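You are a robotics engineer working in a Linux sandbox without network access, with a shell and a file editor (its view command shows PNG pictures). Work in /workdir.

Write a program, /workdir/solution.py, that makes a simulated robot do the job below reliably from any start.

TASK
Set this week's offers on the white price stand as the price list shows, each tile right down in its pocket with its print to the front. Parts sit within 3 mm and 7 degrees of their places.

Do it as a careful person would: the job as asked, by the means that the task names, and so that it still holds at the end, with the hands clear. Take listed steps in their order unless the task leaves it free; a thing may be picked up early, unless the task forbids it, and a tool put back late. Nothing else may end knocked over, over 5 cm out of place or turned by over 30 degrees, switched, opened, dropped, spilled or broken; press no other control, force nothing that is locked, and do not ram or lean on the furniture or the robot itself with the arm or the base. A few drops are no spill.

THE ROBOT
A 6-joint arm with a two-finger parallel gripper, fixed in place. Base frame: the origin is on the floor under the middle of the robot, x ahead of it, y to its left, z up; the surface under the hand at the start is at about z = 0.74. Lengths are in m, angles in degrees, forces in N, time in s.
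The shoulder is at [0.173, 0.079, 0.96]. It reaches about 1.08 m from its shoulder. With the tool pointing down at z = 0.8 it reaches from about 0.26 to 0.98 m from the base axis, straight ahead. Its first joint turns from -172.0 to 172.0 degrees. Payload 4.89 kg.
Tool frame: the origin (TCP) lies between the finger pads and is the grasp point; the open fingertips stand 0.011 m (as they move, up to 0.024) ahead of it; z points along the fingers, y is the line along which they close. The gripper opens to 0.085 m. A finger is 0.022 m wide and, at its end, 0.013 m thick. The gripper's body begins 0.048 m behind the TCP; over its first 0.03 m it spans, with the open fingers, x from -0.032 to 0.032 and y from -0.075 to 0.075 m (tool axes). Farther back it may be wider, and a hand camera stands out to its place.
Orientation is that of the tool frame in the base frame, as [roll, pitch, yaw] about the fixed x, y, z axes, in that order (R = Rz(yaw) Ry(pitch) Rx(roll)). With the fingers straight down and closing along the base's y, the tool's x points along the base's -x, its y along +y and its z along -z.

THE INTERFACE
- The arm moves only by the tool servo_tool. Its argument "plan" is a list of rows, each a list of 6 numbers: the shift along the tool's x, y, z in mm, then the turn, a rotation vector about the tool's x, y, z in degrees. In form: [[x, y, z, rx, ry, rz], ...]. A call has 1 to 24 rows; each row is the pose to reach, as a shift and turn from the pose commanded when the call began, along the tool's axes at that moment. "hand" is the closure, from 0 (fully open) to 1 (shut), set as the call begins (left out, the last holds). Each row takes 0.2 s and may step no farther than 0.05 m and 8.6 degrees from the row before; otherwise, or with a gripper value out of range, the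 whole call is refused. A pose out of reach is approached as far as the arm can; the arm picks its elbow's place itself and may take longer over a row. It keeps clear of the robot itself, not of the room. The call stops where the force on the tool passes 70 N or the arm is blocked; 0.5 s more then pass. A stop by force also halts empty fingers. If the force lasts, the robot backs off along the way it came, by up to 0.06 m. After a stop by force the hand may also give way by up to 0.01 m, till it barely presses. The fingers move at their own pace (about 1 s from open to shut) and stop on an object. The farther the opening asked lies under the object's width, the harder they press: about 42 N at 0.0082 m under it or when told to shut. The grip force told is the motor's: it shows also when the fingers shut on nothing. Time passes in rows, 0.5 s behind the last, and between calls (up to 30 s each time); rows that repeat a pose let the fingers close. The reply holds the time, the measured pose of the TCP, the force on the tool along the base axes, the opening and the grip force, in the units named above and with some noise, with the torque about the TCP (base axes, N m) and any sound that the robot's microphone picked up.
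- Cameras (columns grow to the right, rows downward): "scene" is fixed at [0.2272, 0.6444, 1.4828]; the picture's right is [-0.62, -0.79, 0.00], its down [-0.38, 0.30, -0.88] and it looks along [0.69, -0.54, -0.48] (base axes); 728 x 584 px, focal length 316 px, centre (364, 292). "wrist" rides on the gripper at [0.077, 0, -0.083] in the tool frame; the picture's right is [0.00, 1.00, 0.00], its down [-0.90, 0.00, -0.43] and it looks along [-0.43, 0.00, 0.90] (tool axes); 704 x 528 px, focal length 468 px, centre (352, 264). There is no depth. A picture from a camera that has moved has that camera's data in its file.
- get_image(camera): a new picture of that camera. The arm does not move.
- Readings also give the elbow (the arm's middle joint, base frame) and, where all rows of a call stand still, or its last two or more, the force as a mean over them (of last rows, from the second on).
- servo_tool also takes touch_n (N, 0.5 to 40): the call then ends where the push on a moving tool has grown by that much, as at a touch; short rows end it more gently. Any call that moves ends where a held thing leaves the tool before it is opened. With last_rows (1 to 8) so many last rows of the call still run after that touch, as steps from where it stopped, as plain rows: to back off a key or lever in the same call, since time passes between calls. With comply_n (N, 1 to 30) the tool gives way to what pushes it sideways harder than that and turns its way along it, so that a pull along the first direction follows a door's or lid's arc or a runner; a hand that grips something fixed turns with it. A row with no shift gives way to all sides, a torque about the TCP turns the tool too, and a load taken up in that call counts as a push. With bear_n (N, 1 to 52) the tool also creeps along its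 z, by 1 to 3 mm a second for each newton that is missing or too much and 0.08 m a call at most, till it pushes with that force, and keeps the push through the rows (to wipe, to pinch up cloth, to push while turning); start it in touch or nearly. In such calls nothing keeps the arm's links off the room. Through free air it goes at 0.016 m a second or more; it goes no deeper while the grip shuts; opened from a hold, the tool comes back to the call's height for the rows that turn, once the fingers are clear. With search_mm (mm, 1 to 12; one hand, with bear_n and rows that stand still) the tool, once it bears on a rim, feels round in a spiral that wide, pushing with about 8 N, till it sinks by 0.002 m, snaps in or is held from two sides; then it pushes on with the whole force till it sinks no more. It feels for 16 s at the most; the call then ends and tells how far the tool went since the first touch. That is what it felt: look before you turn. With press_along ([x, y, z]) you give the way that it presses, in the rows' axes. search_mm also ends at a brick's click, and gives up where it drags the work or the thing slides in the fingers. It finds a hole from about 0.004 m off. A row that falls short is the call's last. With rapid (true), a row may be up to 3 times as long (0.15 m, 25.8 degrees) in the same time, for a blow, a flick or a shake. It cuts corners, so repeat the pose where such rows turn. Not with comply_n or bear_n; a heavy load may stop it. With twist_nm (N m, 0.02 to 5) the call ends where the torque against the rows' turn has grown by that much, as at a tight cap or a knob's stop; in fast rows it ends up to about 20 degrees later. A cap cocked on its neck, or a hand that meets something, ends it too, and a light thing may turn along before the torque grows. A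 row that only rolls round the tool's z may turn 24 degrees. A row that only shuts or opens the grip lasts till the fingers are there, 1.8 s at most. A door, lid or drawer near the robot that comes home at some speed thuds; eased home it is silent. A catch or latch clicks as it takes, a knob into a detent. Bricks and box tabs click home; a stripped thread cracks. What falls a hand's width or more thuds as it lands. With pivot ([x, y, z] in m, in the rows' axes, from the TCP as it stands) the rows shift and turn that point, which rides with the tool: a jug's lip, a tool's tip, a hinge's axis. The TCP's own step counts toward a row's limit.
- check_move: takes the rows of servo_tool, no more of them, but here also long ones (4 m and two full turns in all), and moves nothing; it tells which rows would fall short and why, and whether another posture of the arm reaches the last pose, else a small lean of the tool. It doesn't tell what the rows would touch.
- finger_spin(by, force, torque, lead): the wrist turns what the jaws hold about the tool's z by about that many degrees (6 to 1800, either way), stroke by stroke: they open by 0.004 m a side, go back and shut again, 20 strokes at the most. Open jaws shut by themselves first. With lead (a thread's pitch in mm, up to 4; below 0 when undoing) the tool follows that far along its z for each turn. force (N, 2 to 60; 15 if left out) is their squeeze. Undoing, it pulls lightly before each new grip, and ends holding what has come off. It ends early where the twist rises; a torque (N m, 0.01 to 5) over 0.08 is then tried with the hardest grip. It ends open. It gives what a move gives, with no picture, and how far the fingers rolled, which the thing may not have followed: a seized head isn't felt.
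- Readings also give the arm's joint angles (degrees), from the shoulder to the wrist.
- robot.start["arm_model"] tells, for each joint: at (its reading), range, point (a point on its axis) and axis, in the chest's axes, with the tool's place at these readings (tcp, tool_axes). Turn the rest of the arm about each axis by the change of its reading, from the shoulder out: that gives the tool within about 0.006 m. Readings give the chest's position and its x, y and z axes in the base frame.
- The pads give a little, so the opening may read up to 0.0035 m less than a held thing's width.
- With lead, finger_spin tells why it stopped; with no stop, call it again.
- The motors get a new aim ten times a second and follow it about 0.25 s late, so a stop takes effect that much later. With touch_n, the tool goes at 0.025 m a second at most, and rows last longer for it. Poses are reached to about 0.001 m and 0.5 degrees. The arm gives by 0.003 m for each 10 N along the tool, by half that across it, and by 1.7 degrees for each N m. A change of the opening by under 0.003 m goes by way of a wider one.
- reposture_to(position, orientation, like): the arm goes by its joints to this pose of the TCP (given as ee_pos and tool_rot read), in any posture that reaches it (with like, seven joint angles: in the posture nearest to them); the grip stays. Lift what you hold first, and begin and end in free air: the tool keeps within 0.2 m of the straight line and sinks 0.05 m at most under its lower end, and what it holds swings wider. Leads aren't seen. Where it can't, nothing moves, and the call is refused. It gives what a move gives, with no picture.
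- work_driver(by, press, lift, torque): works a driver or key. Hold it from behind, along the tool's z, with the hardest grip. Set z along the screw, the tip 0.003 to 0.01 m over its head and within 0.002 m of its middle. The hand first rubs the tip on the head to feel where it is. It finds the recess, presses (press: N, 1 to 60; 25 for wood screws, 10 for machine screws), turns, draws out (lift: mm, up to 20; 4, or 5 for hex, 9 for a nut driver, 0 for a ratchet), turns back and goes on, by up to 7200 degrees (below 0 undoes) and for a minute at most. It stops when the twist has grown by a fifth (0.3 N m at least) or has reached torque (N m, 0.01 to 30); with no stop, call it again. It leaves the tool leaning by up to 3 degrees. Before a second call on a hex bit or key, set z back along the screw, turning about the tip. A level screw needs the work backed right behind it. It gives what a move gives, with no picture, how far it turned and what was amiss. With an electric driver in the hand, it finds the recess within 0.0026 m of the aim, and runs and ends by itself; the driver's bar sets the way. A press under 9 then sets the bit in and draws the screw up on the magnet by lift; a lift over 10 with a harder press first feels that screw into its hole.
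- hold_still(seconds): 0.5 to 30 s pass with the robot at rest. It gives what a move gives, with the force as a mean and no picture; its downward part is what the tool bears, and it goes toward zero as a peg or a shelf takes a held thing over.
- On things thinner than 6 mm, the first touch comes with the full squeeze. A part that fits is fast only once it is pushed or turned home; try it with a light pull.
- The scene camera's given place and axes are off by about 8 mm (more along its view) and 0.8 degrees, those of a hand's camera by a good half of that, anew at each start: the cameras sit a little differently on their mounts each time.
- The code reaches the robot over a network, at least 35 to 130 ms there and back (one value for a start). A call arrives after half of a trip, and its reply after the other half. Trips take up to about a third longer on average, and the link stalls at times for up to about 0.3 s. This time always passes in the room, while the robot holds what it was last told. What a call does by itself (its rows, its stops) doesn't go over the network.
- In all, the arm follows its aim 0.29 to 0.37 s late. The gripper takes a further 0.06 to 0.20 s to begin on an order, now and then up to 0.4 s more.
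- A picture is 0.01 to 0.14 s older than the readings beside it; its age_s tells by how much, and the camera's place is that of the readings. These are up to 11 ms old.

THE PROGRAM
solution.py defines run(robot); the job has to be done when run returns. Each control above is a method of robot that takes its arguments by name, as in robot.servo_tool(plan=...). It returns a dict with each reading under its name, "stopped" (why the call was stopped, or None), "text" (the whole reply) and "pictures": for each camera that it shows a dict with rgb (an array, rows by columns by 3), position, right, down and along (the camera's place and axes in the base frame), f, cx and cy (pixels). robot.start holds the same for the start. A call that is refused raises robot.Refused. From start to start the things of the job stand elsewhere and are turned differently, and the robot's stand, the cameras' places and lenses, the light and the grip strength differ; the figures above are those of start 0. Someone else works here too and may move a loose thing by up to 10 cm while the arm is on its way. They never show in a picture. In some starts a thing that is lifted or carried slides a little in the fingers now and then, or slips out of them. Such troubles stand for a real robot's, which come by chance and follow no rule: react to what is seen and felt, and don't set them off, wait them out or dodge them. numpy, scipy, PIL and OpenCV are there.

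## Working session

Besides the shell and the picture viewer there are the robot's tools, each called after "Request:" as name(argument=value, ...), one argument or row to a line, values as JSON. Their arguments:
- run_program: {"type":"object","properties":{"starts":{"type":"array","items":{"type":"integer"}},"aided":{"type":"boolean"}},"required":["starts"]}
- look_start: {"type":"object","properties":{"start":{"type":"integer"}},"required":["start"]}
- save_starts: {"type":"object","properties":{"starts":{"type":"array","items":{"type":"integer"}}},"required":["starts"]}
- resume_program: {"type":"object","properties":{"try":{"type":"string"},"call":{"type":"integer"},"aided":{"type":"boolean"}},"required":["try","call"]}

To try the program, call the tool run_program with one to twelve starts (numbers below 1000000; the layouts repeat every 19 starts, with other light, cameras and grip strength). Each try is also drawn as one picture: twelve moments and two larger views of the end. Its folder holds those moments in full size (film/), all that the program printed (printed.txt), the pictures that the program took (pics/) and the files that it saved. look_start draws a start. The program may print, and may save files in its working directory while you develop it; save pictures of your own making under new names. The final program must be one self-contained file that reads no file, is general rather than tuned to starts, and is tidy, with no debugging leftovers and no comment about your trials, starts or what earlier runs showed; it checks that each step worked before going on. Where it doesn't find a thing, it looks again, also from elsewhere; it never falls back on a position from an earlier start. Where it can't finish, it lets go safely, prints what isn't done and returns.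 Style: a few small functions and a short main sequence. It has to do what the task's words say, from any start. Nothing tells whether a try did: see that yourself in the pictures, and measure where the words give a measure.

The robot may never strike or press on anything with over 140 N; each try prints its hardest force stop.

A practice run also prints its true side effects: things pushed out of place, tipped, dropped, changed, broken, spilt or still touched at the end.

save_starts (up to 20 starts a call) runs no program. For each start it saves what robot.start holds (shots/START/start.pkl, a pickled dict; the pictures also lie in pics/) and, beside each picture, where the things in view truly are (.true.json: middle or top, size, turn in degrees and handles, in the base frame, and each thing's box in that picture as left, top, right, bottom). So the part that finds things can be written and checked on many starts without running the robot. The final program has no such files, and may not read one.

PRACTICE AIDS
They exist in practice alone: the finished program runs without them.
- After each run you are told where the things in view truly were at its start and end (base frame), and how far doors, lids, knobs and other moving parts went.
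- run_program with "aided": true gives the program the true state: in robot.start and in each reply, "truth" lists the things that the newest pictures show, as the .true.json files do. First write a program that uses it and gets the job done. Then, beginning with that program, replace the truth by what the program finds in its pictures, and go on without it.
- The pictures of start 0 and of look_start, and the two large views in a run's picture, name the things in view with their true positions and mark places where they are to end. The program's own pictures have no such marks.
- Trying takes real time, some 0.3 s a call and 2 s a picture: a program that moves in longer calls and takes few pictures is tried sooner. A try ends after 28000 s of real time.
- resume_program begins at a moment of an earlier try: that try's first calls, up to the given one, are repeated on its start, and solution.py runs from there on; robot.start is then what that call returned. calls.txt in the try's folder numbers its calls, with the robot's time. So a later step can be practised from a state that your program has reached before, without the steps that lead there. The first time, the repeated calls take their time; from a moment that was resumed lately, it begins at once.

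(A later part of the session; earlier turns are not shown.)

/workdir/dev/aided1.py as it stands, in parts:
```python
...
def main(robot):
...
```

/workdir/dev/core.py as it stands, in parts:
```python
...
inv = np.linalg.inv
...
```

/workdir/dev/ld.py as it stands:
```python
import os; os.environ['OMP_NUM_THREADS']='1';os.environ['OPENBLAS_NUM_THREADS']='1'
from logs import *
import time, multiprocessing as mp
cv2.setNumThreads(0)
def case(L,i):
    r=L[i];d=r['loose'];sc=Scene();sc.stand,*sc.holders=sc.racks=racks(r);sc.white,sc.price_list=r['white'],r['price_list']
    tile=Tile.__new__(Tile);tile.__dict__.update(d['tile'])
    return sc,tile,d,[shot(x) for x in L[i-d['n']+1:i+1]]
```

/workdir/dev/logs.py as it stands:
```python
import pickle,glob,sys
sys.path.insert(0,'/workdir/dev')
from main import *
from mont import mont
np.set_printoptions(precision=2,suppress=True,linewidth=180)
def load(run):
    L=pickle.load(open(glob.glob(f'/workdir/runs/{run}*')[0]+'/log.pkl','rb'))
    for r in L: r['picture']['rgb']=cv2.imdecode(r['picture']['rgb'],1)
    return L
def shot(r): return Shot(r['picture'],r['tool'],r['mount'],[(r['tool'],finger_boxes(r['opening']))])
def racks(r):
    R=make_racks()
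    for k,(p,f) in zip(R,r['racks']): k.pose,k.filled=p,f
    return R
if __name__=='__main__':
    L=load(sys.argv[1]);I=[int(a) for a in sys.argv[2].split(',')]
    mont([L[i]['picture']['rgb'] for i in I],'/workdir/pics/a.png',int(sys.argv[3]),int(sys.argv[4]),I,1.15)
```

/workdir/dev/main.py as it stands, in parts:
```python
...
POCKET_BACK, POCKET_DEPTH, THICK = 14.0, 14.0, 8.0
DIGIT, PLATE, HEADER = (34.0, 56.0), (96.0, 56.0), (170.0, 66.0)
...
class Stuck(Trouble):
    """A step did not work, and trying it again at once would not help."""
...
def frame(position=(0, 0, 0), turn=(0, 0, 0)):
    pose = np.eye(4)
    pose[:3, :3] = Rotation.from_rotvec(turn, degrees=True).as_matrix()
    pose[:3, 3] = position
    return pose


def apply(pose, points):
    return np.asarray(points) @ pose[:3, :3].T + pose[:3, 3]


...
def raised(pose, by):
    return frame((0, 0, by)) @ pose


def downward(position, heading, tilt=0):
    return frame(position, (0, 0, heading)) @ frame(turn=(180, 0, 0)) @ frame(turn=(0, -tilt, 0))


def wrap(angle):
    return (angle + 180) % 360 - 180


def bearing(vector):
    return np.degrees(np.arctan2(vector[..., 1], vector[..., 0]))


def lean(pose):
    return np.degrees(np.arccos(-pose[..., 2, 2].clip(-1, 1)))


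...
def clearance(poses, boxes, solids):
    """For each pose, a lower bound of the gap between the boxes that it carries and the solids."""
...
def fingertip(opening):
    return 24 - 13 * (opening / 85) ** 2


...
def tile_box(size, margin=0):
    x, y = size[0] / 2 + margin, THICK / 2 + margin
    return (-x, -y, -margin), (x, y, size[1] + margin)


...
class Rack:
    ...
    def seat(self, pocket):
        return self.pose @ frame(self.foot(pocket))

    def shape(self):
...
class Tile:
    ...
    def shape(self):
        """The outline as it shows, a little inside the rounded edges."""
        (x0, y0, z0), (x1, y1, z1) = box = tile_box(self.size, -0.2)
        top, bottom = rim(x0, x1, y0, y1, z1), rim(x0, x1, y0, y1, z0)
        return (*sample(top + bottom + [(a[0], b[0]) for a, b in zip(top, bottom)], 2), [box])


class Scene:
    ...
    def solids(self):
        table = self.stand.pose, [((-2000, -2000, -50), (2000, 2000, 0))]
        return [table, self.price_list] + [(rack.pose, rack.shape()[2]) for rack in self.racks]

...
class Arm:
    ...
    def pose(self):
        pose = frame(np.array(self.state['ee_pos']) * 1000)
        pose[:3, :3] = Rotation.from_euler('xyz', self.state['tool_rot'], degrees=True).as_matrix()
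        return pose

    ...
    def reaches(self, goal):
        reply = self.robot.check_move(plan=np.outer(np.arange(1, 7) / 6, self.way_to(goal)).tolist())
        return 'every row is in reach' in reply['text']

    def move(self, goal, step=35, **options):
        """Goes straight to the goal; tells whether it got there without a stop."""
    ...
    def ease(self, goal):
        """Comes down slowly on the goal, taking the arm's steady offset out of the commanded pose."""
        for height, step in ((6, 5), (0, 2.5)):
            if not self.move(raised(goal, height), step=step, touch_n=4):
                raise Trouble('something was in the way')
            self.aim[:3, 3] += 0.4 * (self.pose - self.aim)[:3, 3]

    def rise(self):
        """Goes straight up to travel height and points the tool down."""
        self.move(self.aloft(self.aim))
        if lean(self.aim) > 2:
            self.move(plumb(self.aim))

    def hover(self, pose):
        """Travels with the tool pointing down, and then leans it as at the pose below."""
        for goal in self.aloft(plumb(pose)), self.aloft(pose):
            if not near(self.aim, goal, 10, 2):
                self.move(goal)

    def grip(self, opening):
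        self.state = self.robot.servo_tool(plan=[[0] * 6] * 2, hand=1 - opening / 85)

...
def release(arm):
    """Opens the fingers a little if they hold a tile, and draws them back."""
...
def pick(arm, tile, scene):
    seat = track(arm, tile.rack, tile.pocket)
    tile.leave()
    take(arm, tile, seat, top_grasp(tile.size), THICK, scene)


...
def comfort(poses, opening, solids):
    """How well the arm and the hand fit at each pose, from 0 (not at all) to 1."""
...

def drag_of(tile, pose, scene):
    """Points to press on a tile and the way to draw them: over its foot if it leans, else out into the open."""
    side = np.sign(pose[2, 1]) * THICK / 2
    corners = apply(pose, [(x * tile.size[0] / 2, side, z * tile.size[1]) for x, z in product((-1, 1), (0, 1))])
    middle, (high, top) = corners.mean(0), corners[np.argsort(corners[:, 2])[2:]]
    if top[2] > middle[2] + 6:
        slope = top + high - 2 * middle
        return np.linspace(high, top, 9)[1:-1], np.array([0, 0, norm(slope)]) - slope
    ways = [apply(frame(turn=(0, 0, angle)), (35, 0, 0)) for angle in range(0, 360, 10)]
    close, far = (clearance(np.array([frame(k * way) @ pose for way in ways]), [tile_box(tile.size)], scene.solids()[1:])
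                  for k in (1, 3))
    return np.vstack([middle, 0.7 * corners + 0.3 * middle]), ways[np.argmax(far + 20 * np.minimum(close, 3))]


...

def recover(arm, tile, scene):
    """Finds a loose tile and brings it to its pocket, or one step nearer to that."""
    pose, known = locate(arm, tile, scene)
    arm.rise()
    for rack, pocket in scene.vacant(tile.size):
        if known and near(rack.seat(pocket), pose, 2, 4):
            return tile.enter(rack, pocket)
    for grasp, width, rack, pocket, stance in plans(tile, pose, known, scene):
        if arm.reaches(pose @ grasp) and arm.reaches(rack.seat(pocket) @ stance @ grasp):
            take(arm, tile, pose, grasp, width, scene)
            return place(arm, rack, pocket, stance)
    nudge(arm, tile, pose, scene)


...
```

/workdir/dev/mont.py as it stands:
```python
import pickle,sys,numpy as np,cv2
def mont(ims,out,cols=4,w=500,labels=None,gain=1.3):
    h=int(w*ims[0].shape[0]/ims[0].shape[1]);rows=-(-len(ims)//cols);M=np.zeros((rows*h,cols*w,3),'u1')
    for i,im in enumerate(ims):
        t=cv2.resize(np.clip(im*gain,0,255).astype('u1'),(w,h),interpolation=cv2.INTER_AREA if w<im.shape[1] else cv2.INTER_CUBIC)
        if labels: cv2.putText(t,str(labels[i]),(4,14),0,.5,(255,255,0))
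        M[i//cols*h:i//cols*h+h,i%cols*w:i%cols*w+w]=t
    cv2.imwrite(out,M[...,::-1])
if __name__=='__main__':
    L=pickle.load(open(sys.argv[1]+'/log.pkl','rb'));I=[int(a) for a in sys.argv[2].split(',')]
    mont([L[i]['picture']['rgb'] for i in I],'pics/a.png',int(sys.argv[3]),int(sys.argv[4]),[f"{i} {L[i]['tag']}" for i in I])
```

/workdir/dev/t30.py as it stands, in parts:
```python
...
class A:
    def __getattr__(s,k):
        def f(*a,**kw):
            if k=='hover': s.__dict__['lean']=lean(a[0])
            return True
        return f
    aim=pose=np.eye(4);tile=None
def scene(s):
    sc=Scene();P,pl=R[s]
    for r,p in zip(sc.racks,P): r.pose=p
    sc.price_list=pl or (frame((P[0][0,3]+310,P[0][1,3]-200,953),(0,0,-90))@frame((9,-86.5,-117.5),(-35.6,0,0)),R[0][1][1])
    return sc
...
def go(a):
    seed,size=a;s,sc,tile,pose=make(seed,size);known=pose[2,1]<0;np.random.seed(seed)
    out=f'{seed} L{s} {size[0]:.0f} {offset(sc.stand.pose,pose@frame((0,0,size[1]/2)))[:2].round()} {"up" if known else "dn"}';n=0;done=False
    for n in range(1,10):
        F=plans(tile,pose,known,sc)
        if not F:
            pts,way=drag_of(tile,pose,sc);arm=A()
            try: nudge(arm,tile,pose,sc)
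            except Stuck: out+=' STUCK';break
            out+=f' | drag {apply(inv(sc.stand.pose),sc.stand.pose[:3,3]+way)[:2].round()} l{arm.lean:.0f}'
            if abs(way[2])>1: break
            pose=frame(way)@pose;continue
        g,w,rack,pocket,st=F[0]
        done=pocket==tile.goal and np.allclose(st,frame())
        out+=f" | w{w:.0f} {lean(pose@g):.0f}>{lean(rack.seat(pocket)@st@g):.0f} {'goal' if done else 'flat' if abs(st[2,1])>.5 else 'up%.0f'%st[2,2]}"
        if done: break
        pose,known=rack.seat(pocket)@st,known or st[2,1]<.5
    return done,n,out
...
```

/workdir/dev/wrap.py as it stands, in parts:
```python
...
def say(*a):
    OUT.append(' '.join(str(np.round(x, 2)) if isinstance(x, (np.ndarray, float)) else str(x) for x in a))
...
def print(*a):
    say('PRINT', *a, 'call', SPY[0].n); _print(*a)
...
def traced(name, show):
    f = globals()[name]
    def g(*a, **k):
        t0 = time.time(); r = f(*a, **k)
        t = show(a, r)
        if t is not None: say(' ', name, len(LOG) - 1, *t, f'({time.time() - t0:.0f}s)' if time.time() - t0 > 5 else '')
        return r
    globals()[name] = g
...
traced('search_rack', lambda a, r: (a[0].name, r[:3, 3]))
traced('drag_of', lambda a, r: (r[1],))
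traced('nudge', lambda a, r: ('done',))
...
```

```bash
cd /workdir/dev; python3 - <<'E'
s=open('main.py').read()
def rep(a,b):
    global s
    assert s.count(a)==1,a
    s=s.replace(a,b)
i=s.index("def drag_of(");j=s.index("def recover(")
s=s[:i]+'''def drags(tile, pose, scene):
    """Points to press on a tile and ways to draw them, the best first: over its foot if it leans, else into the open."""
    side = np.sign(pose[2, 1]) * THICK / 2
    corners = apply(pose, [(x * tile.size[0] / 2, side, z * tile.size[1]) for x, z in product((-1, 1), (0, 1))])
    middle, (high, top) = corners.mean(0), corners[np.argsort(corners[:, 2])[2:]]
    if top[2] > middle[2] + 6:
        slope = top + high - 2 * middle
        return np.linspace(high, top, 7)[1:-1], [np.array([0, 0, norm(slope)]) - slope]
    ways = np.array([frame(turn=(0, 0, angle))[:3, 0] * length for angle in range(0, 360, 5) for length in range(30, 160, 30)])
    front = min(middle[0], *(apply(rack.pose, rack.shape()[0])[:, 0].min() for rack in scene.racks))
    ways = ways[middle[0] + ways[:, 0] >= front]  # nearer to the robot, the table may end
    gaps = np.array([clearance(along(way, pose), [tile_box(tile.size)], scene.solids()[1:]) for way in ways])
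    score = np.minimum(gaps[:, -1], 40) + 10 * np.minimum(gaps[:, 1:].min(1), 2) - norm(ways, axis=1) / 20
    return np.vstack([middle, 0.7 * corners + 0.3 * middle]), ways[np.argsort(-score)[:8]]


def along(way, poses):
    return np.array([frame(shift) @ poses for shift in np.linspace((0, 0, 0), way, 6)])


def fingertip_on(surface):
    """A random pose of the shut hand at which the lowest part of its tip lies at the surface's origin."""
    hand = frame(turn=np.random.normal(0, (15, 15, 0))) @ downward((0, 0, 0), np.random.uniform(0, 360))
    return surface @ hand @ frame(np.sign(hand[2, :3]) * (8, 9, fingertip(0)))


def nudge(arm, tile, pose, scene):
    """Drags a tile that the hand can't grasp where it is with the shut fingertips."""
    points, ways = drags(tile, pose, scene)
    surface = frame(turn=(0, 0, bearing(ways[0]))) @ frame(turn=(0, -np.degrees(np.arctan2(ways[0][2], norm(ways[0][:2]))), 0))
    starts, press = np.array([fingertip_on(frame(point) @ surface) for point in points for _ in range(600)]), -surface[:3, 2]
    for way in ways:
        scores = (starts[:, :3, 2] @ press) ** 8 * np.min([comfort(poses, 0, scene.solids()) for poses in along(way, starts)], 0)
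        start = starts[scores.argmax()]
        if norm(way) > 8 and scores.any() and arm.reaches(start):
            arm.grip(0)
            arm.hover(frame(-15 * press) @ start)
            arm.ease(frame(-15 * press) @ start)
            arm.move(frame(5 * press) @ start, step=1.3, touch_n=2)
            arm.move(frame(way) @ arm.aim, step=2, bear_n=4, press_along=(press @ start[:3, :3]).tolist())
            arm.aim = arm.pose
            return release(arm)
    raise Stuck('the hand has no room to pick it up')


'''+s[j:]
open('main.py','w').write(s)
s=open('t30.py').read()
rep("            if k=='hover': s.__dict__['lean']=lean(a[0])\n","            if k=='hover': s.__dict__['lean']=lean(a[0])\n            if 'bear_n' in kw: s.__dict__['way']=a[0][:3,3]\n")
rep("pts,way=drag_of(tile,pose,sc);arm=A()","arm=A()")
rep("break\n            out+=f' | drag","break\n            way=arm.way;out+=f' | drag")
open('t30.py','w').write(s)
s=open('wrap.py').read()
rep("traced('drag_of', lambda a, r: (r[1],))","traced('drags', lambda a, r: (r[1][0],))")
open('wrap.py','w').write(s)
E
time timeout 570 python3 t30.py d 'range(54)'
```

```text
OK  0 L0 34 [177. -12.] dn | drag [10. 28.] l24 | drag [ 2. 30.] l3 | w56 1>1 flat | w34 35>55 up-1 | w8 38>52 up0 | w8 52>38 goal
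OK  1 L1 34 [181.  37.] dn | drag [14. 58.] l14 | drag [28. 11.] l9 | w56 3>3 flat | w34 45>45 up-1 | w8 41>49 up0 | w8 50>40 goal
OK  2 L2 34 [180.  24.] up | drag [16. 26.] l0 | drag [28. 10.] l1 | w34 1>1 flat | w34 62>28 up1 | w8 0>0 goal
OK  3 L3 34 [202.  -8.] dn | drag [36. 48.] l3 | w56 1>1 flat | w34 43>47 up1 | w8 0>0 goal
OK  4 L4 34 [-31. 137.] up | drag [113.  41.] l6 | w56 1>1 flat | w34 47>43 goal
OK  7 L7 34 [175.  19.] dn | drag [49. 35.] l1 | w34 37>53 up-1 | w8 42>48 up0 | w8 54>36 goal
OK  8 L8 34 [171.  28.] dn | drag [27. 54.] l17 | w56 3>3 flat | w34 43>47 up-1 | w8 39>51 up0 | w8 51>39 goal
OK  10 L10 34 [181.   0.] up | drag [ 39. -45.] l3 | w34 37>53 goal
OK  13 L13 34 [ 85. 132.] dn | drag [-20.  57.] l4 | w34 41>49 up-1 | w8 40>50 up0 | w8 51>39 goal
OK  15 L16 34 [ 182. -100.] up | drag [ -1. -60.] l2 | w34 38>52 goal
OK  18 L0 34 [186. -56.] up | drag [  0. -60.] l2 | w56 1>1 flat | w34 38>52 goal
OK  20 L2 34 [182.  19.] up | drag [47. 37.] l4 | w56 1>1 flat | w34 64>26 up-1 | w8 39>51 up0 | w8 55>35 goal
OK  23 L5 34 [191. 131.] dn | drag [-25.  16.] l10 | w56 3>3 flat | w34 42>48 up1 | w8 0>0 goal
OK  26 L8 34 [182.  76.] dn | drag [28. 12.] l1 | w34 28>62 up1 | w8 2>2 goal
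OK  31 L13 34 [108. 157.] dn | drag [-49.  35.] l6 | w56 1>1 flat | w34 35>55 up1 | w8 0>0 goal
OK  32 L15 34 [178.  40.] up | drag [115.  35.] l1 | w56 0>0 flat | w34 38>52 goal
OK  43 L7 34 [194.   5.] dn | drag [38. 46.] l1 | w56 4>4 flat | w34 43>47 up1 | w8 1>1 goal
OK  49 L13 34 [ 71. 131.] dn | drag [-20.  57.] l5 | w56 0>0 flat | w34 43>47 up1 | w8 1>1 goal
OK  51 L16 34 [168. -48.] up | drag [39. 81.] l18 | w34 10>10 flat | w34 45>45 goal
Counter({(True, 3): 20, (True, 2): 12, (True, 4): 11, (True, 1): 6, (True, 5): 3, (True, 6): 2})
real	5m53.483s
user	9m0.250s
sys	2m20.563s
```

```bash
cd /workdir/dev; cat > stage.py <<'E'


_set_tile = set_tile
def set_tile(arm, tile, scene):
    k = STAGE.pop(0) if STAGE else '-'
    if k == '-': return
    if k == 'n': return _set_tile(arm, tile, scene)
    pick(arm, tile, scene)
    a, b = arm.origin[:3, 3], scene.stand.seat(tile.goal)[:3, 3]
    if k == 'g':
        holder = scene.holders[tile.size != DIGIT]
        line = np.linspace(holder.pose[:3, 3], scene.stand.pose[:3, 3], 60) + (0, 0, 10)
        at = line[clearance(np.array([frame(p) for p in line]), [((-1, -1, 0), (1, 1, 1))], scene.solids()[1:]).argmax()]
        at = at + (random.uniform(-30, 30), 0, 0)
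    else:
        f = random.uniform(*dict(p=(0, 1), s=(0.8, 1))[k]); at = a + (b - a) * f + (random.uniform(0, 20), 0, 0)
    arm.move(frame((*(at - arm.aim[:3, 3])[:2], 0)) @ arm.aim @ frame(turn=(random.uniform(-4, 4), 0, random.uniform(-25, 25))))
    say('DROP', tile, arm.pose[:3, 3])
    tile.spot, arm.tile = arm.pose[:3, 3], None
    arm.grip(12.5); arm.move(raised(arm.aim, 25)); arm.rise()
    _set_tile(arm, tile, scene)
    say('PRINT result:', 'DONE' if tile.pocket == tile.goal else 'FAILED')
    if tile.pocket != tile.goal and tile.size == DIGIT: STAGE[:] = ['-' if i < len(STAGE) - 4 else s for i, s in enumerate(STAGE)]
_inspect = inspect
def inspect(*a):
    _inspect(*a); return []
E
cat > mks.sh <<'E'
#!/bin/sh
# usage: mks.sh g-g----s-s-   (one letter per tile: - skip, n normal, g gap, p path, s over the stand)
cd /workdir/dev; cat main.py wrap.py stage.py > ../solution.py; echo "STAGE = list('$1')" >> ../solution.py
E
sh mks.sh 'g-g------s-'
```

```text
(no output)
```

Request:
run_program(
  starts=[0,7,8,2],
  aided=true,
)

```text
start 0: the program ran to its end; ended at 725 s after 309 calls; force stops 0; side effects: none; picture: runs/025_start0/film.png
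truly, at the start (base frame, m): price stand middle [0.628, -0.218, 0.816], turned -95.0 degrees; six cans nameplate middle [0.575, 0.134, 0.822], turned -87.0 degrees; number one tile middle [0.582, -0.515, 0.822], turned -104.0 degrees; number two tile middle [0.5, -0.633, 0.78], turned -104.0 degrees; number nine tile middle [0.593, -0.471, 0.822], turned -104.0 degrees; mint water nameplate middle [0.525, 0.131, 0.78], turned -87.0 degrees; number three tile middle [0.533, -0.502, 0.78], turned -104.0 degrees; number eight tile middle [0.57, -0.558, 0.822], turned -104.0 degrees; green tea nameplate middle [0.581, 0.024, 0.822], turned -87.0 degrees; number four tile middle [0.559, -0.602, 0.822], turned -104.0 degrees; number five tile middle [0.511, -0.59, 0.78], turned -104.0 degrees; offer header middle [0.628, 0.082, 0.869], turned -87.0 degrees; number seven tile middle [0.544, -0.459, 0.78], turned -104.0 degrees; number zero tile middle [0.522, -0.546, 0.78], turned -104.0 degrees; digit holder middle [0.557, -0.555, 0.774], turned -104.0 degrees; number six tile middle [0.548, -0.646, 0.822], turned -104.0 degrees
truly, at the end (base frame, m): price stand middle [0.628, -0.218, 0.816], turned -95.0 degrees; six cans nameplate middle [0.575, 0.134, 0.822], turned -87.0 degrees; number one tile middle [0.543, -0.202, 0.78], turned -95.0 degrees; number two tile middle [0.5, -0.633, 0.78], turned -104.0 degrees; number nine tile middle [0.534, -0.3, 0.78], turned -95.0 degrees; mint water nameplate middle [0.599, -0.129, 0.822], turned -95.0 degrees; number three tile middle [0.533, -0.502, 0.78], turned -104.0 degrees; number eight tile middle [0.57, -0.558, 0.822], turned -104.0 degrees; green tea nameplate middle [0.581, 0.024, 0.822], turned -87.0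 degrees; number four tile middle [0.559, -0.602, 0.822], turned -104.0 degrees; number five tile middle [0.511, -0.59, 0.78], turned -104.0 degrees; offer header middle [0.628, 0.082, 0.869], turned -87.0 degrees; jasmine tea nameplate middle [0.531, 0.021, 0.78], turned -87.0 degrees; number seven tile middle [0.544, -0.459, 0.78], turned -104.0 degrees; name holder middle [0.589, 0.08, 0.795], turned -87.0 degrees; number zero tile middle [0.522, -0.546, 0.78], turned -104.0 degrees

start 7: the program ran to its end; ended at 844 s after 339 calls; force stops 0; side effects: none; picture: runs/025_start7/film.png
truly, at the start (base frame, m): price stand middle [0.592, -0.113, 0.816], turned -95.0 degrees; six cans nameplate middle [0.521, 0.254, 0.822], turned -93.0 degrees; number one tile middle [0.514, -0.364, 0.822], turned -89.0 degrees; number two tile middle [0.467, -0.5, 0.78], turned -89.0 degrees; number nine tile middle [0.513, -0.319, 0.822], turned -89.0 degrees; mint water nameplate middle [0.471, 0.256, 0.78], turned -93.0 degrees; number three tile middle [0.464, -0.365, 0.78], turned -89.0 degrees; number eight tile middle [0.515, -0.409, 0.822], turned -89.0 degrees; green tea nameplate middle [0.515, 0.144, 0.822], turned -93.0 degrees; number four tile middle [0.516, -0.454, 0.822], turned -89.0 degrees; number five tile middle [0.466, -0.455, 0.78], turned -89.0 degrees; offer header middle [0.568, 0.196, 0.869], turned -93.0 degrees; name holder middle [0.529, 0.198, 0.795], turned -93.0 degrees; jasmine tea nameplate middle [0.465, 0.146, 0.78], turned -93.0 degrees
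truly, at the end (base frame, m): price stand middle [0.592, -0.113, 0.816], turned -95.0 degrees; six cans nameplate middle [0.521, 0.254, 0.822], turned -93.0 degrees; number one tile middle [0.507, -0.097, 0.78], turned -95.0 degrees; number two tile middle [0.467, -0.5, 0.78], turned -89.0 degrees; number nine tile middle [0.498, -0.194, 0.78], turned -95.0 degrees; mint water nameplate middle [0.564, -0.024, 0.822], turned -95.0 degrees; number three tile middle [0.464, -0.365, 0.78], turned -89.0 degrees; number eight tile middle [0.515, -0.409, 0.822], turned -89.0 degrees; green tea nameplate middle [0.515, 0.144, 0.822], turned -93.0 degrees; number four tile middle [0.516, -0.454, 0.822], turned -89.0 degrees; number five tile middle [0.466, -0.455, 0.78], turned -89.0 degrees; offer header middle [0.568, 0.196, 0.869], turned -93.0 degrees; number seven tile middle [0.463, -0.32, 0.78], turned -89.0 degrees; jasmine tea nameplate middle [0.465, 0.146, 0.78], turned -93.0 degrees; number zero tile middle [0.465, -0.41, 0.78], turned -89.0 degrees; name holder middle [0.529, 0.198, 0.795], turned -93.0 degrees
Trouble with the digit for step 1, +90 mm from the middle: something was in the way.
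Trouble with the digit for step 1, +90 mm from the middle: something was in the way.

start 8: the program ran to its end; ended at 561 s after 234 calls; force stops 0; side effects: none; picture: runs/025_start8/film.png
truly, at the start (base frame, m): price stand middle [0.584, -0.159, 0.816], turned -93.0 degrees; six cans nameplate middle [0.551, 0.199, 0.822], turned -80.0 degrees; number one tile middle [0.559, -0.433, 0.822], turned -87.0 degrees; number two tile middle [0.516, -0.57, 0.78], turned -87.0 degrees; number nine tile middle [0.557, -0.388, 0.822], turned -87.0 degrees; mint water nameplate middle [0.502, 0.19, 0.78], turned -80.0 degrees; number three tile middle [0.509, -0.435, 0.78], turned -87.0 degrees; number eight tile middle [0.561, -0.478, 0.822], turned -87.0 degrees; green tea nameplate middle [0.571, 0.09, 0.822], turned -80.0 degrees; number four tile middle [0.564, -0.523, 0.822], turned -87.0 degrees; number five tile middle [0.514, -0.525, 0.78], turned -87.0 degrees; offer header middle [0.61, 0.153, 0.869], turned -80.0 degrees
truly, at the end (base frame, m): price stand middle [0.584, -0.159, 0.816], turned -93.0 degrees; number one tile middle [0.648, -0.163, 0.895], turned 153.0 degrees; number two tile middle [0.516, -0.57, 0.78], turned -87.0 degrees; number nine tile middle [0.557, -0.388, 0.822], turned -87.0 degrees; mint water nameplate middle [0.553, -0.071, 0.822], turned -93.0 degrees; number three tile middle [0.509, -0.435, 0.78], turned -87.0 degrees; number eight tile middle [0.561, -0.478, 0.822], turned -87.0 degrees; green tea nameplate middle [0.571, 0.09, 0.822], turned -80.0 degrees; number four tile middle [0.564, -0.523, 0.822], turned -87.0 degrees; number five tile middle [0.514, -0.525, 0.78], turned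 -87.0 degrees; offer header middle [0.61, 0.153, 0.869], turned -80.0 degrees; number seven tile middle [0.507, -0.39, 0.78], turned -87.0 degrees; jasmine tea nameplate middle [0.521, 0.081, 0.78], turned -80.0 degrees; number zero tile middle [0.511, -0.48, 0.78], turned -87.0 degrees; name holder middle [0.572, 0.146, 0.795], turned -80.0 degrees; digit holder middle [0.547, -0.478, 0.774], turned -87.0 degrees
Trouble with the digit for step 1, -8 mm from the middle: the hand has no room to pick it up.

start 2: the program ran to its end; ended at 276 s after 117 calls; force stops 0; side effects: none; picture: runs/025_start2/film.png
truly, at the start (base frame, m): price stand middle [0.72, -0.179, 0.816], turned -94.0 degrees; six cans nameplate middle [0.725, 0.182, 0.822], turned -126.0 degrees; number one tile middle [0.676, -0.441, 0.822], turned -72.0 degrees; number two tile middle [0.671, -0.585, 0.78], turned -72.0 degrees; number nine tile middle [0.662, -0.399, 0.822], turned -72.0 degrees; mint water nameplate middle [0.685, 0.211, 0.78], turned -126.0 degrees; number three tile middle [0.628, -0.457, 0.78], turned -72.0 degrees; number eight tile middle [0.69, -0.484, 0.822], turned -72.0 degrees; green tea nameplate middle [0.661, 0.093, 0.822], turned -126.0 degrees; number four tile middle [0.704, -0.527, 0.822], turned -72.0 degrees; number five tile middle [0.657, -0.543, 0.78], turned -72.0 degrees; offer header middle [0.734, 0.108, 0.869], turned -126.0 degrees
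truly, at the end (base frame, m): price stand middle [0.72, -0.179, 0.816], turned -94.0 degrees; number one tile middle [0.642, -0.335, 0.757], turned -56.0 degrees; number two tile middle [0.671, -0.585, 0.78], turned -72.0 degrees; number nine tile middle [0.662, -0.399, 0.822], turned -72.0 degrees; mint water nameplate middle [0.689, -0.09, 0.822], turned -94.0 degrees; number three tile middle [0.628, -0.457, 0.78], turned -72.0 degrees; number eight tile middle [0.69, -0.484, 0.822], turned -72.0 degrees; green tea nameplate middle [0.661, 0.093, 0.822], turned -126.0 degrees; number four tile middle [0.704, -0.527, 0.822], turned -72.0 degrees; number five tile middle [0.657, -0.543, 0.78], turned -72.0 degrees; offer header middle [0.734, 0.108, 0.869], turned -126.0 degrees; number seven tile middle [0.614, -0.415, 0.78], turned -72.0 degrees; jasmine tea nameplate middle [0.62, 0.122, 0.78], turned -126.0 degrees; name holder middle [0.702, 0.131, 0.795], turned -126.0 degrees; number zero tile middle [0.643, -0.5, 0.78], turned -72.0 degrees; digit holder middle [0.677, -0.489, 0.774], turned -72.0 degrees
Trouble with the digit for step 1, -8 mm from the middle: the hand has no room to pick it up.
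```

```bash
cd /workdir; python3 dev/rs.py 025; grep -v 'fit_rack\|likeness\|search' runs/025_start7/out.txt | cut -c1-200 | sed -n 3,70p;  grep -v 'fit_rack\|likeness\|search' runs/025_start8/out.txt | cut -c1-200 | head -32
```

```text
== 025_start0

D digit1,-8 | #17 q0.89 [186, -51, 1] t0 e0.8 w8 2>2 goal ok !!DONE
D digit1,+90 | #25 q0.93 [183, -13, 0] t0 e0.6 w8 5>5 goal ok !!DONE
D namep2,-86 | #33 q0.89 [-92, -113, 4] t90 e0.6 NOPLAN nudged | #39 q0.93 [-65, -124, 4] t90 e0.4 w56 0>0 top[ 0 39 18 -0 -127 127 ] | #45 q0.94 [1, 104, 156] t90 e0.4 w56 40>49 top[ 28 0 48 0 -90 0 ] ok | #51 q0.76 [-27, 64, 186] t90 e0.1 w8 47>42 goal ok !!DONE
== 025_start2

D digit1,-8 | #17 q0.95 [147, -44, 17] t90 e1.6 NOPLAN !!the hand has no room to pick it up. call 54 !!FAILED
D namep2,-86 | #24 q0.92 [-134, -25, 68] t0 e1.2 w8 0>0 goal ok !!DONE
== 025_start7

D digit1,-8 | #17 q0.93 [166, -50, 0] t0 e0.6 w8 1>1 goal ok !!DONE
D digit1,+90 | #25 q0.91 [169, 46, 5] t90 e0.8 NOPLAN !!something was in the way. call 113 | #31 q0.85 [163, -9, 5] t90 e0.7 NOPLAN !!something was in the way. call 138 | #37 q0.87 [169, 46, 4] t90 e0.7 NOPLAN nudged | #43 q0.9 [182, 3, 4] t90 e0.3 NOPLAN nudged | #49 q0.89 [209, 77, 4] t90 e0.8 w56 0>0 top[ 0 39 18 -0 -127 127 ] | #56 q0.93 [1, 103, 157] t90 e0.8 w34 52>37 goal ok !!DONE
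D namep2,-86 | #64 q0.85 [-104, -45, 68] t0 e0.4 w8 0>0 goal ok !!DONE
== 025_start8

D digit1,-8 | #17 q0.91 [202, -69, 4] t90 e0.7 ? w34 4>4 top[ 0 -17 18 -90 0 0 ] | #23 q0.94 [1, 104, 156] t90 e1.0 ? w34 35>54 top[ -0 0 56 0 180 0 ] ok | #29 q0.93 [1, 64, 138] t180 e0.7 w8 39>50 top[ 28 -0 17 -127 0 127 ] ok | #35 q0.96 [-28, 64, 155] t90 e0.5 ? NOPLAN !!the hand has no room to pick it up. call 171 !!FAILED
D namep2,-86 | #42 q0.93 [-96, -21, 68] t0 e1.2 w8 1>1 goal ok !!DONE
  take 11 the digit for step 1, -8 mm from the middle opening 8.1 (14s)
DROP the digit for step 1, -8 mm from the middle [ 526.6 -273.5 1029.7]
  likeliest 17 [ 526.6 -273.5  784. ] 2.89 
  fit_loose 17 [ 526.6 -273.5  830. ] q 0.93 [165.69 -49.58   0.01  -0.07  -0.25   4.67] number one tile [-0.1  0.6 -0. ] tilt 0 (23s)
  locate 17 [165.69 -49.54   0.01   0.01  -0.25   4.67] True (44s)
  plans 17 9 8.0 lean 1 1 stand (0, -8.5) [0. 0. 0. 0. 0. 0.] (6s)
  take 17 the digit for step 1, -8 mm from the middle opening 8.2 (19s)
    LIP 34.0 False [ 0.08 -4.36 13.92  0.3  -0.05  0.03] call 71
    PUSH 34.0 True [-0.24  0.46  0.1  -0.1   0.05  0.05] call 75
PRINT result: DONE
  take 19 the digit for step 1, +90 mm from the middle opening 7.7 (10s)
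DROP the digit for step 1, +90 mm from the middle [ 562.3 -274.3 1029.4]
  likeliest 25 [ 602.3 -286.3  756. ] 3.19 
  fit_loose 25 [ 562.3 -274.3  830. ] q 0.91 [ 169.13   46.35    4.69   -5.34 -123.18  122.76] number nine tile [-0.8  0.4 -0.7] tilt 90 (14s)
  locate 25 [162.56  -9.26   4.6  -89.68   6.67  -3.9 ] True (31s)
  plans 25 0 
  drags 25 [ 42.43 -42.43   0.  ] 
PRINT Trouble with the digit for step 1, +90 mm from the middle: something was in the way. call 113
  likeliest 31 [ 598.78 -284.36  756.  ] 3.51 
  fit_loose 31 [ 594.78 -280.36  830.  ] q 0.85 [162.61  -9.35   4.76 -90.15   6.39  -4.08] number nine tile [-0.7  0.4 -0.6] tilt 90 (11s)
  locate 31 [162.61  -9.35   4.76 -90.15   6.39  -4.08] True (33s)
  plans 31 0 
  drags 31 [ 30.   -51.96   0.  ] 
PRINT Trouble with the digit for step 1, +90 mm from the middle: something was in the way. call 138
  likeliest 37 [ 598.69 -284.37  756.  ] 3.48 
  fit_loose 37 [ 594.69 -280.37  830.  ] q 0.87 [ 169.17   46.3     4.5    -5.69 -123.09  123.2 ] number nine tile [-0.7  0.4 -0.6] tilt 90 (13s)
  locate 37 [162.62  -9.32   4.62 -89.93   6.39  -4.16] True (35s)
  plans 37 0 
  drags 37 [ 34.41 -49.15   0.  ] 
  nudge 37 done (37s)
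  likeliest 43 [ 610.72 -300.4   752.  ] 3.68 
  fit_loose 43 [ 594.72 -280.4   830.  ] q 0.9 [182.36   3.32   4.3  -90.02   2.37  -0.98] number nine tile [ 0.2  0.  -0.3] tilt 90 (18s)
  locate 43 [182.36   3.32   4.3  -90.02   2.37  -0.98] True (39s)
  plans 43 0 (8s)
  drags 43 [ 15.   -25.98   0.  ] 
  nudge 43 done (32s)
  likeliest 49 [ 629.85 -327.02  752.  ] 3.59 
  fit_loose 49 [ 605.85 -299.02  830.  ] q 0.89 [208.68  77.27   4.29  90.12  -1.27  -2.21] number nine tile [-0.5  0.8 -0.3] tilt 90 (11s)
  locate 49 [206.52  21.31   4.17 -89.85   2.21  -1.27] True (32s)
  plans 49 13 56.0 lean 0 0 stand (3, 0) [   0.   39.   18.   -0. -127.  127.] 
  take 49 the digit for step 1, +90 mm from the middle opening 56.1 (16s)
  likeliest 56 [ 661.6 -122.6  904. ] 3.42 
  fit_loose 56 [ 665.6 -126.6  830. ] q 0.93 [   1.    103.17  156.51    0.25  127.3  -127.04] number nine tile [-0.3  0.8 -0.5] tilt 90 (13s)
  locate 56 [   1.    103.17  156.51    0.25  127.3  -127.04] True (29s)
  plans 56 9 34.0 lean 52 37 stand (0, 89.5) [0. 0. 0. 0. 0. 0.] 
  take 56 the digit for step 1, +90 mm from the middle opening 34.5 (16s)
    LIP 34.0 False [ 0.53 -4.46 13.94  0.18  0.    0.05] call 271
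    PUSH 34.0 False [-0.06 -0.41 -0.13  0.08  0.    0.05] call 275
PRINT result: DONE
  take 58 the nameplate for step 2, -86 mm from the middle opening 7.9 (15s)
DROP the nameplate for step 2, -86 mm from the middle [ 554.3    4.6 1040.1]
  likeliest 64 [558.3  -3.4 840. ] 1.28 
  fit_loose 64 [554.3   4.6 830. ] q 0.85 [-104.08  -45.21   68.32   -0.03    0.57 -179.93] mint water nameplate [-0.   0.4 -0.3] tilt 0 (19s)
  locate 64 [-104.08  -45.39   68.32   -0.      0.02    0.07] True (44s)
  plans 64 21 8.0 lean 0 0 stand (1, -86.5) [0. 0. 0. 0. 0. 0.] 
  take 64 the nameplate for step 2, -86 mm from the middle opening 7.9 (20s)
    LIP 96.0 False [ 0.17 -4.87 14.5  -0.1   0.17  0.13] call 327
    PUSH 96.0 True [-0.31  0.3  -0.2  -0.1   0.17  0.03] call 331
PRINT result: DONE
  calibrate 7 True [ 2.32 -1.44 -4.34  0.   -0.   -0.44] (17s)
  board_solid 10 [ 745.73 -366.94  835.54  -28.     27.67  -86.17] [-0.9   2.29  1.59 -0.    0.4  -0.56] 
  take 11 the digit for step 1, -8 mm from the middle opening 8.1 (14s)
DROP the digit for step 1, -8 mm from the middle [ 537.8 -332.9 1028.9]
  likeliest 17 [ 509.8 -332.9  756. ] 4.32 
  fit_loose 17 [ 537.8 -332.9  830. ] q 0.91 [201.71 -69.26   3.97 -74.25 -61.11  61.17] number one tile [0.7 0.6 0. ] tilt 90 (22s)
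  locate 17 [201.71 -69.26   3.97 -74.25 -61.11  61.17] False (44s)
  plans 17 6 34.0 lean 4 4 stand (3, 0) [  0. -17.  18. -90.   0.   0.] (6s)
  take 17 the digit for step 1, -8 mm from the middle opening 33.9 (21s)
  likeliest 23 [ 652.  -163.8  900. ] 2.59 
  fit_loose 23 [ 664.  -163.8  830. ] q 0.94 [   0.59  103.68  155.85   -0.47  127.32 -127.  ] number one tile [ 1.  -0.   0.2] tilt 90 (11s)
  locate 23 [   0.59  103.68  155.85   -0.47  127.32 -127.  ] False (25s)
  plans 23 8 34.0 lean 35 54 stand (3, 0) [ -0.   0.  56.   0. 180.   0.] 
  take 23 the digit for step 1, -8 mm from the middle opening 34.0 (17s)
    LIP 34.0 False [ 0.36 -5.04 13.42  0.35 -0.41 -0.11] call 109
    PUSH 34.0 True [ 0.84  0.42 -0.14  0.55 -0.46 -0.09] call 113
  likeliest 29 [ 647.2 -162.1  912. ] 1.82 
  fit_loose 29 [ 631.2 -162.1  830. ] q 0.93 [  0.78  64.16 138.03   0.34  -0.03   0.03] number one tile [ 0.7  0.4 -0.1] tilt 180 (12s)
  locate 29 [   0.75   63.99  194.03 -180.     -0.05   -0.05] True (29s)
  plans 29 12 8.0 lean 39 50 stand (3, 0) [  28.   -0.   17. -127.    0.  127.] 
  take 29 the digit for step 1, -8 mm from the middle opening 8.0 (21s)
    LIP 34.0 False [ 1.15 -4.46 13.53  0.44 -0.39 -0.17] call 150
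    PUSH 34.0 False [ 0.56  0.82  0.    0.44 -0.39 -0.17] call 154
  likeliest 35 [ 646.7 -169.   904. ] 1.74 
  fit_loose 35 [ 646.7 -185.   830. ] q 0.96 [-27.62  64.02 154.71   1.07  89.87   1.05] number one tile [ 0.5 -0.   0.2] tilt 90 (13s)
  locate 35 [  28.38   64.01  154.84 -127.42    0.01  127.13] False (28s)
  plans 35 0 
  drags 35 [-0.   -0.08  0.  ] 
PRINT Trouble with the digit for step 1, -8 mm from the middle: the hand has no room to pick it up. call 171
PRINT result: FAILED
  take 36 the nameplate for step 2, -86 mm from the middle opening 8.1 (14s)
DROP the nameplate for step 2, -86 mm from the middle [ 570.1  -63.6 1040.1]
```

```bash
cd /workdir; sed -n '108,116p;134,140p;158,172p' runs/025_start7/calls.txt | cut -c1-260; cd dev; python3 logs.py 025_start2 12,13,14,15,16,17 3 480
```

```text
108 248.3 s check_move
109 250.6 s servo_tool
110 252.3 s servo_tool
111 253.7 s servo_tool
112 259.2 s servo_tool
113 264.8 s servo_tool
114 266.9 s servo_tool
115 269.1 s servo_tool
116 270.4 s servo_tool
134 320.0 s servo_tool
135 321.7 s servo_tool
136 322.9 s servo_tool
137 328.4 s servo_tool
138 333.8 s servo_tool
139 336.1 s servo_tool
140 338.2 s servo_tool
158 388.2 s check_move
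159 390.5 s servo_tool
160 392.3 s servo_tool
161 393.6 s servo_tool
162 399.1 s servo_tool
163 404.7 s servo_tool
164 406.0 s servo_tool
165 407.5 s servo_tool
166 411.1 s servo_tool
167 416.6 s servo_tool
168 419.1 s servo_tool
169 421.5 s servo_tool
170 423.8 s servo_tool
171 425.1 s servo_tool
172 427.3 s servo_tool
```

View /workdir/pics/a.png

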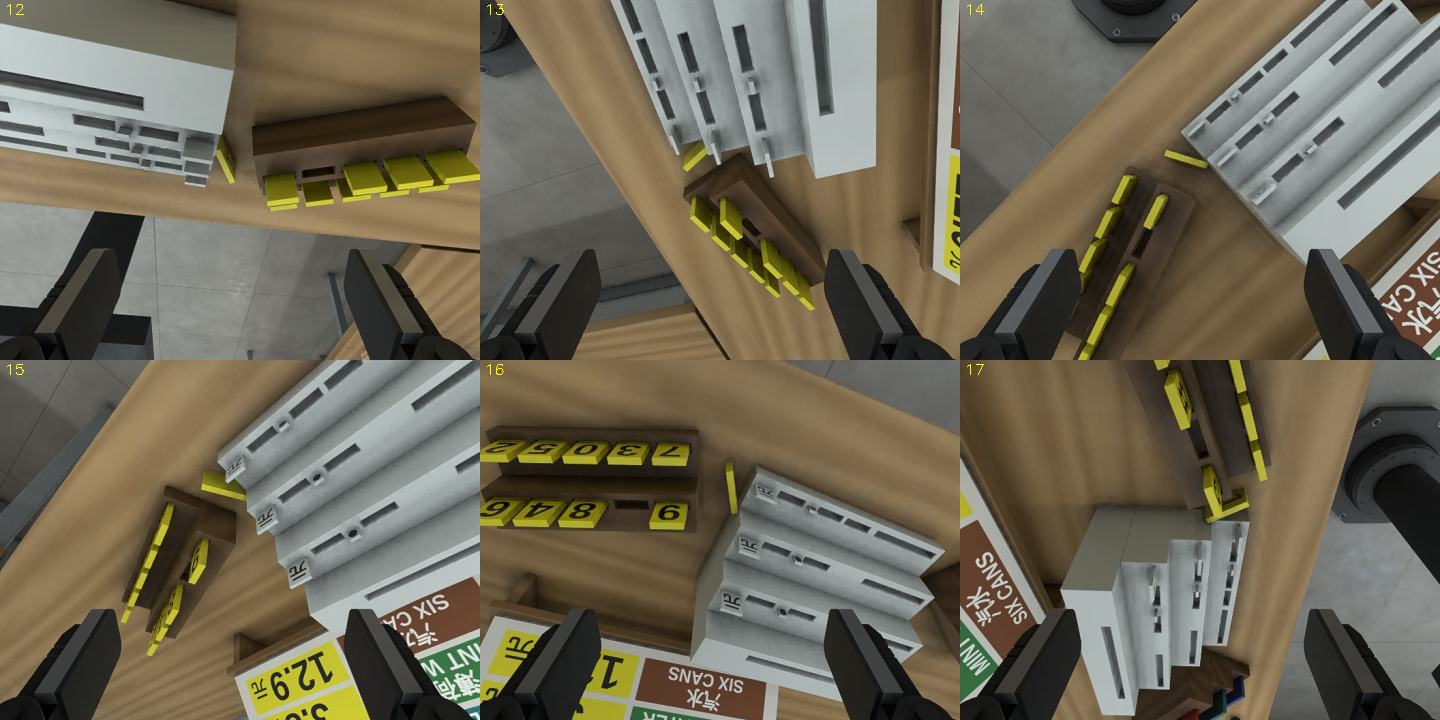

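```bash
cd /workdir; cat > solution.py <<'E'
def run(robot):
    print(robot.start['text'][:700])
    robot.get_image(camera='scene'); robot.get_image(camera='wrist')
E
```

```text
(no output)
```

Request:
resume_program(
  try="025_start7",
  call=113,
)

```text
start 7: the program ran to its end; ended at 264 s after 2 calls; force stops 0; side effects: ps stand is still touched; picture: runs/026_start7/film.png
truly, at the start (base frame, m): price stand middle [0.592, -0.113, 0.816], turned -95.0 degrees; six cans nameplate middle [0.521, 0.254, 0.822], turned -93.0 degrees; number one tile middle [0.514, -0.364, 0.822], turned -89.0 degrees; number two tile middle [0.467, -0.5, 0.78], turned -89.0 degrees; number nine tile middle [0.513, -0.319, 0.822], turned -89.0 degrees; mint water nameplate middle [0.471, 0.256, 0.78], turned -93.0 degrees; number three tile middle [0.464, -0.365, 0.78], turned -89.0 degrees; number eight tile middle [0.515, -0.409, 0.822], turned -89.0 degrees; green tea nameplate middle [0.515, 0.144, 0.822], turned -93.0 degrees; number four tile middle [0.516, -0.454, 0.822], turned -89.0 degrees; number five tile middle [0.466, -0.455, 0.78], turned -89.0 degrees; offer header middle [0.568, 0.196, 0.869], turned -93.0 degrees; name holder middle [0.529, 0.198, 0.795], turned -93.0 degrees; jasmine tea nameplate middle [0.465, 0.146, 0.78], turned -93.0 degrees
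truly, at the end (base frame, m): price stand middle [0.592, -0.113, 0.816], turned -95.0 degrees; number one tile middle [0.491, -0.273, 0.744], turned -91.0 degrees; number two tile middle [0.467, -0.5, 0.78], turned -89.0 degrees; number nine tile middle [0.562, -0.274, 0.768], turned -77.0 degrees; number three tile middle [0.464, -0.365, 0.78], turned -89.0 degrees; number eight tile middle [0.515, -0.409, 0.822], turned -89.0 degrees; number four tile middle [0.516, -0.454, 0.822], turned -89.0 degrees; number five tile middle [0.466, -0.455, 0.78], turned -89.0 degrees; offer header middle [0.568, 0.196, 0.869], turned -93.0 degrees; number seven tile middle [0.463, -0.32, 0.78], turned -89.0 degrees; digit holder middle [0.501, -0.409, 0.774], turned -89.0 degrees; number zero tile middle [0.465, -0.41, 0.78], turned -89.0 degrees; number six tile middle [0.517, -0.499, 0.822], turned -89.0 degrees; price list middle [0.897, -0.32, 0.953], turned -90.0 degrees
clock: 264.0
ee_pos: [0.6056, -0.2941, 0.7926]
tool_rot: [171.7, 12.6, -93.2]
force: [0.8, 0.1, 0.2]
ft_torque: [-0.01, 0.01, -0.03]
gripper_width: 0.0
grasp_force: 23.2
joint angles: [-42.5, 37.5, 0.0, 91.3, 114.4, 85.6, -130.8]
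elbow: [0.2559, -0.1705, 1.2976]
joints allow a turn about the tool's z of: [300.0, -40.0]
chest position: [0.0001, -0.0, 0.9602]
chest axes: [[1.0, 0.0, 0.0], [0.0, 1.0, 0.0], [0.0, 0.0, 1.0]]
```

Request:
resume_program(
  try="025_start7",
  call=138,
)

```text
start 7: the program ran to its end; ended at 333 s after 2 calls; force stops 0; side effects: ps stand is still touched; picture: runs/027_start7/film.png
truly, at the start (base frame, m): price stand middle [0.592, -0.113, 0.816], turned -95.0 degrees; six cans nameplate middle [0.521, 0.254, 0.822], turned -93.0 degrees; number one tile middle [0.514, -0.364, 0.822], turned -89.0 degrees; number two tile middle [0.467, -0.5, 0.78], turned -89.0 degrees; number nine tile middle [0.513, -0.319, 0.822], turned -89.0 degrees; mint water nameplate middle [0.471, 0.256, 0.78], turned -93.0 degrees; number three tile middle [0.464, -0.365, 0.78], turned -89.0 degrees; number eight tile middle [0.515, -0.409, 0.822], turned -89.0 degrees; green tea nameplate middle [0.515, 0.144, 0.822], turned -93.0 degrees; number four tile middle [0.516, -0.454, 0.822], turned -89.0 degrees; number five tile middle [0.466, -0.455, 0.78], turned -89.0 degrees; offer header middle [0.568, 0.196, 0.869], turned -93.0 degrees; name holder middle [0.529, 0.198, 0.795], turned -93.0 degrees; jasmine tea nameplate middle [0.465, 0.146, 0.78], turned -93.0 degrees
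truly, at the end (base frame, m): price stand middle [0.592, -0.113, 0.816], turned -95.0 degrees; number one tile middle [0.491, -0.273, 0.744], turned -91.0 degrees; number two tile middle [0.467, -0.5, 0.78], turned -89.0 degrees; number nine tile middle [0.562, -0.274, 0.768], turned -77.0 degrees; number three tile middle [0.464, -0.365, 0.78], turned -89.0 degrees; number eight tile middle [0.515, -0.409, 0.822], turned -89.0 degrees; number four tile middle [0.516, -0.454, 0.822], turned -89.0 degrees; number five tile middle [0.466, -0.455, 0.78], turned -89.0 degrees; offer header middle [0.568, 0.196, 0.869], turned -93.0 degrees; number seven tile middle [0.463, -0.32, 0.78], turned -89.0 degrees; digit holder middle [0.501, -0.409, 0.774], turned -89.0 degrees; number zero tile middle [0.465, -0.41, 0.78], turned -89.0 degrees; number six tile middle [0.517, -0.499, 0.822], turned -89.0 degrees; price list middle [0.897, -0.32, 0.953], turned -90.0 degrees
clock: 332.5
ee_pos: [0.6019, -0.3031, 0.8099]
tool_rot: [178.0, -1.0, -99.0]
force: [0.7, -0.1, 1.1]
ft_torque: [0.05, -0.02, -0.03]
gripper_width: 0.0
grasp_force: 23.0
joint angles: [-40.9, 32.1, 0.0, 100.7, 131.6, 91.9, -121.9]
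elbow: [0.2359, -0.1425, 1.3206]
joints allow a turn about the tool's z of: [290.0, -50.0]
chest position: [0.0001, -0.0, 0.9602]
chest axes: [[1.0, 0.0, 0.0], [0.0, 1.0, 0.0], [0.0, 0.0, 1.0]]
stopped in row 22: the force on the tool changed by as much as was asked; the commanded pose now lies on the row's line, as far along as the tool got
```

```bash
cd /workdir/dev; cp main.py ../solution.py; python3 - <<'E'
from logs import *
L=load('025_start7');R=racks(L[25]);st=R[0]
for p,r in(([605.6,-294.1,792.6],[171.7,12.6,-93.2]),([601.9,-303.1,809.9],[178,-1,-99])):
    T=frame(p);T[:3,:3]=Rotation.from_euler('xyz',r,degrees=True).as_matrix()
    print('tcp in stand',apply(inv(st.pose),p))
    for step in range(4):
        y,z=(step-2)*50,26+42*step
        print(step,apply(inv(T)@st.pose,[(143.5,y,z),(143.5,y+50,z)]).round().tolist(),'sign',apply(inv(T)@st.pose,[(140,y+14,z+32)]).round().tolist())
E
ls ../runs/027_start7/pics ../runs/026_start7/pics
```

```text
tcp in stand [178.52  30.6   52.57]
0 [[-33.0, 123.0, 53.0], [-31.0, 73.0, 45.0]] sign [[-43.0, 113.0, 21.0]]
1 [[-40.0, 79.0, 5.0], [-39.0, 30.0, -3.0]] sign [[-50.0, 70.0, -28.0]]
2 [[-48.0, 36.0, -43.0], [-46.0, -13.0, -51.0]] sign [[-58.0, 26.0, -76.0]]
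3 [[-55.0, -8.0, -92.0], [-53.0, -57.0, -99.0]] sign [[-65.0, -17.0, -124.0]]
tcp in stand [187.83  27.75  69.87]
0 [[-37.0, 129.0, 48.0], [-40.0, 79.0, 46.0]] sign [[-41.0, 116.0, 15.0]]
1 [[-39.0, 80.0, 4.0], [-42.0, 30.0, 2.0]] sign [[-43.0, 68.0, -29.0]]
2 [[-42.0, 32.0, -40.0], [-45.0, -18.0, -42.0]] sign [[-46.0, 19.0, -72.0]]
3 [[-44.0, -16.0, -84.0], [-47.0, -66.0, -85.0]] sign [[-48.0, -29.0, -116.0]]
../runs/026_start7/pics:
144_scene.json
144_scene.png
145_wrist.json
145_wrist.png

../runs/027_start7/pics:
174_scene.json
174_scene.png
175_wrist.json
175_wrist.png
```

```bash
cd /workdir; python3 - <<'E'
import cv2,json,glob,numpy as np
ims=[]
for f in ['runs/027_start7/pics/174_scene.png']+[f'shots/{s}/pics/000_scene.png' for s in (0,2,3,5,7,9,12)]:
    j=json.load(open(f[:-3]+'json'));im=cv2.imread(f)
    if 'shots' in f:
        import pickle;p=np.array(pickle.load(open(f.split('pics')[0]+'start.pkl','rb'))['ee_pos'])+(0,0,.08)
    else: p=np.array([.602,-.303,.89])
    c=j if 'position' in j else j['camera']
    d=p-np.array(c['position']);q=np.array([d@c['right'],d@c['down']])/(d@c['along'])*c['f']+(c['cx'],c['cy'])
    ims.append(cv2.resize(cv2.getRectSubPix(im,(80,100),tuple(map(float,q))),(400,500),interpolation=cv2.INTER_CUBIC))
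m=np.vstack([np.hstack(ims[:4]),np.hstack(ims[4:])]);cv2.imwrite('pics/a.png',(255*(m/255)**.6).astype('u1'))
E
```

```text
(no output)
```

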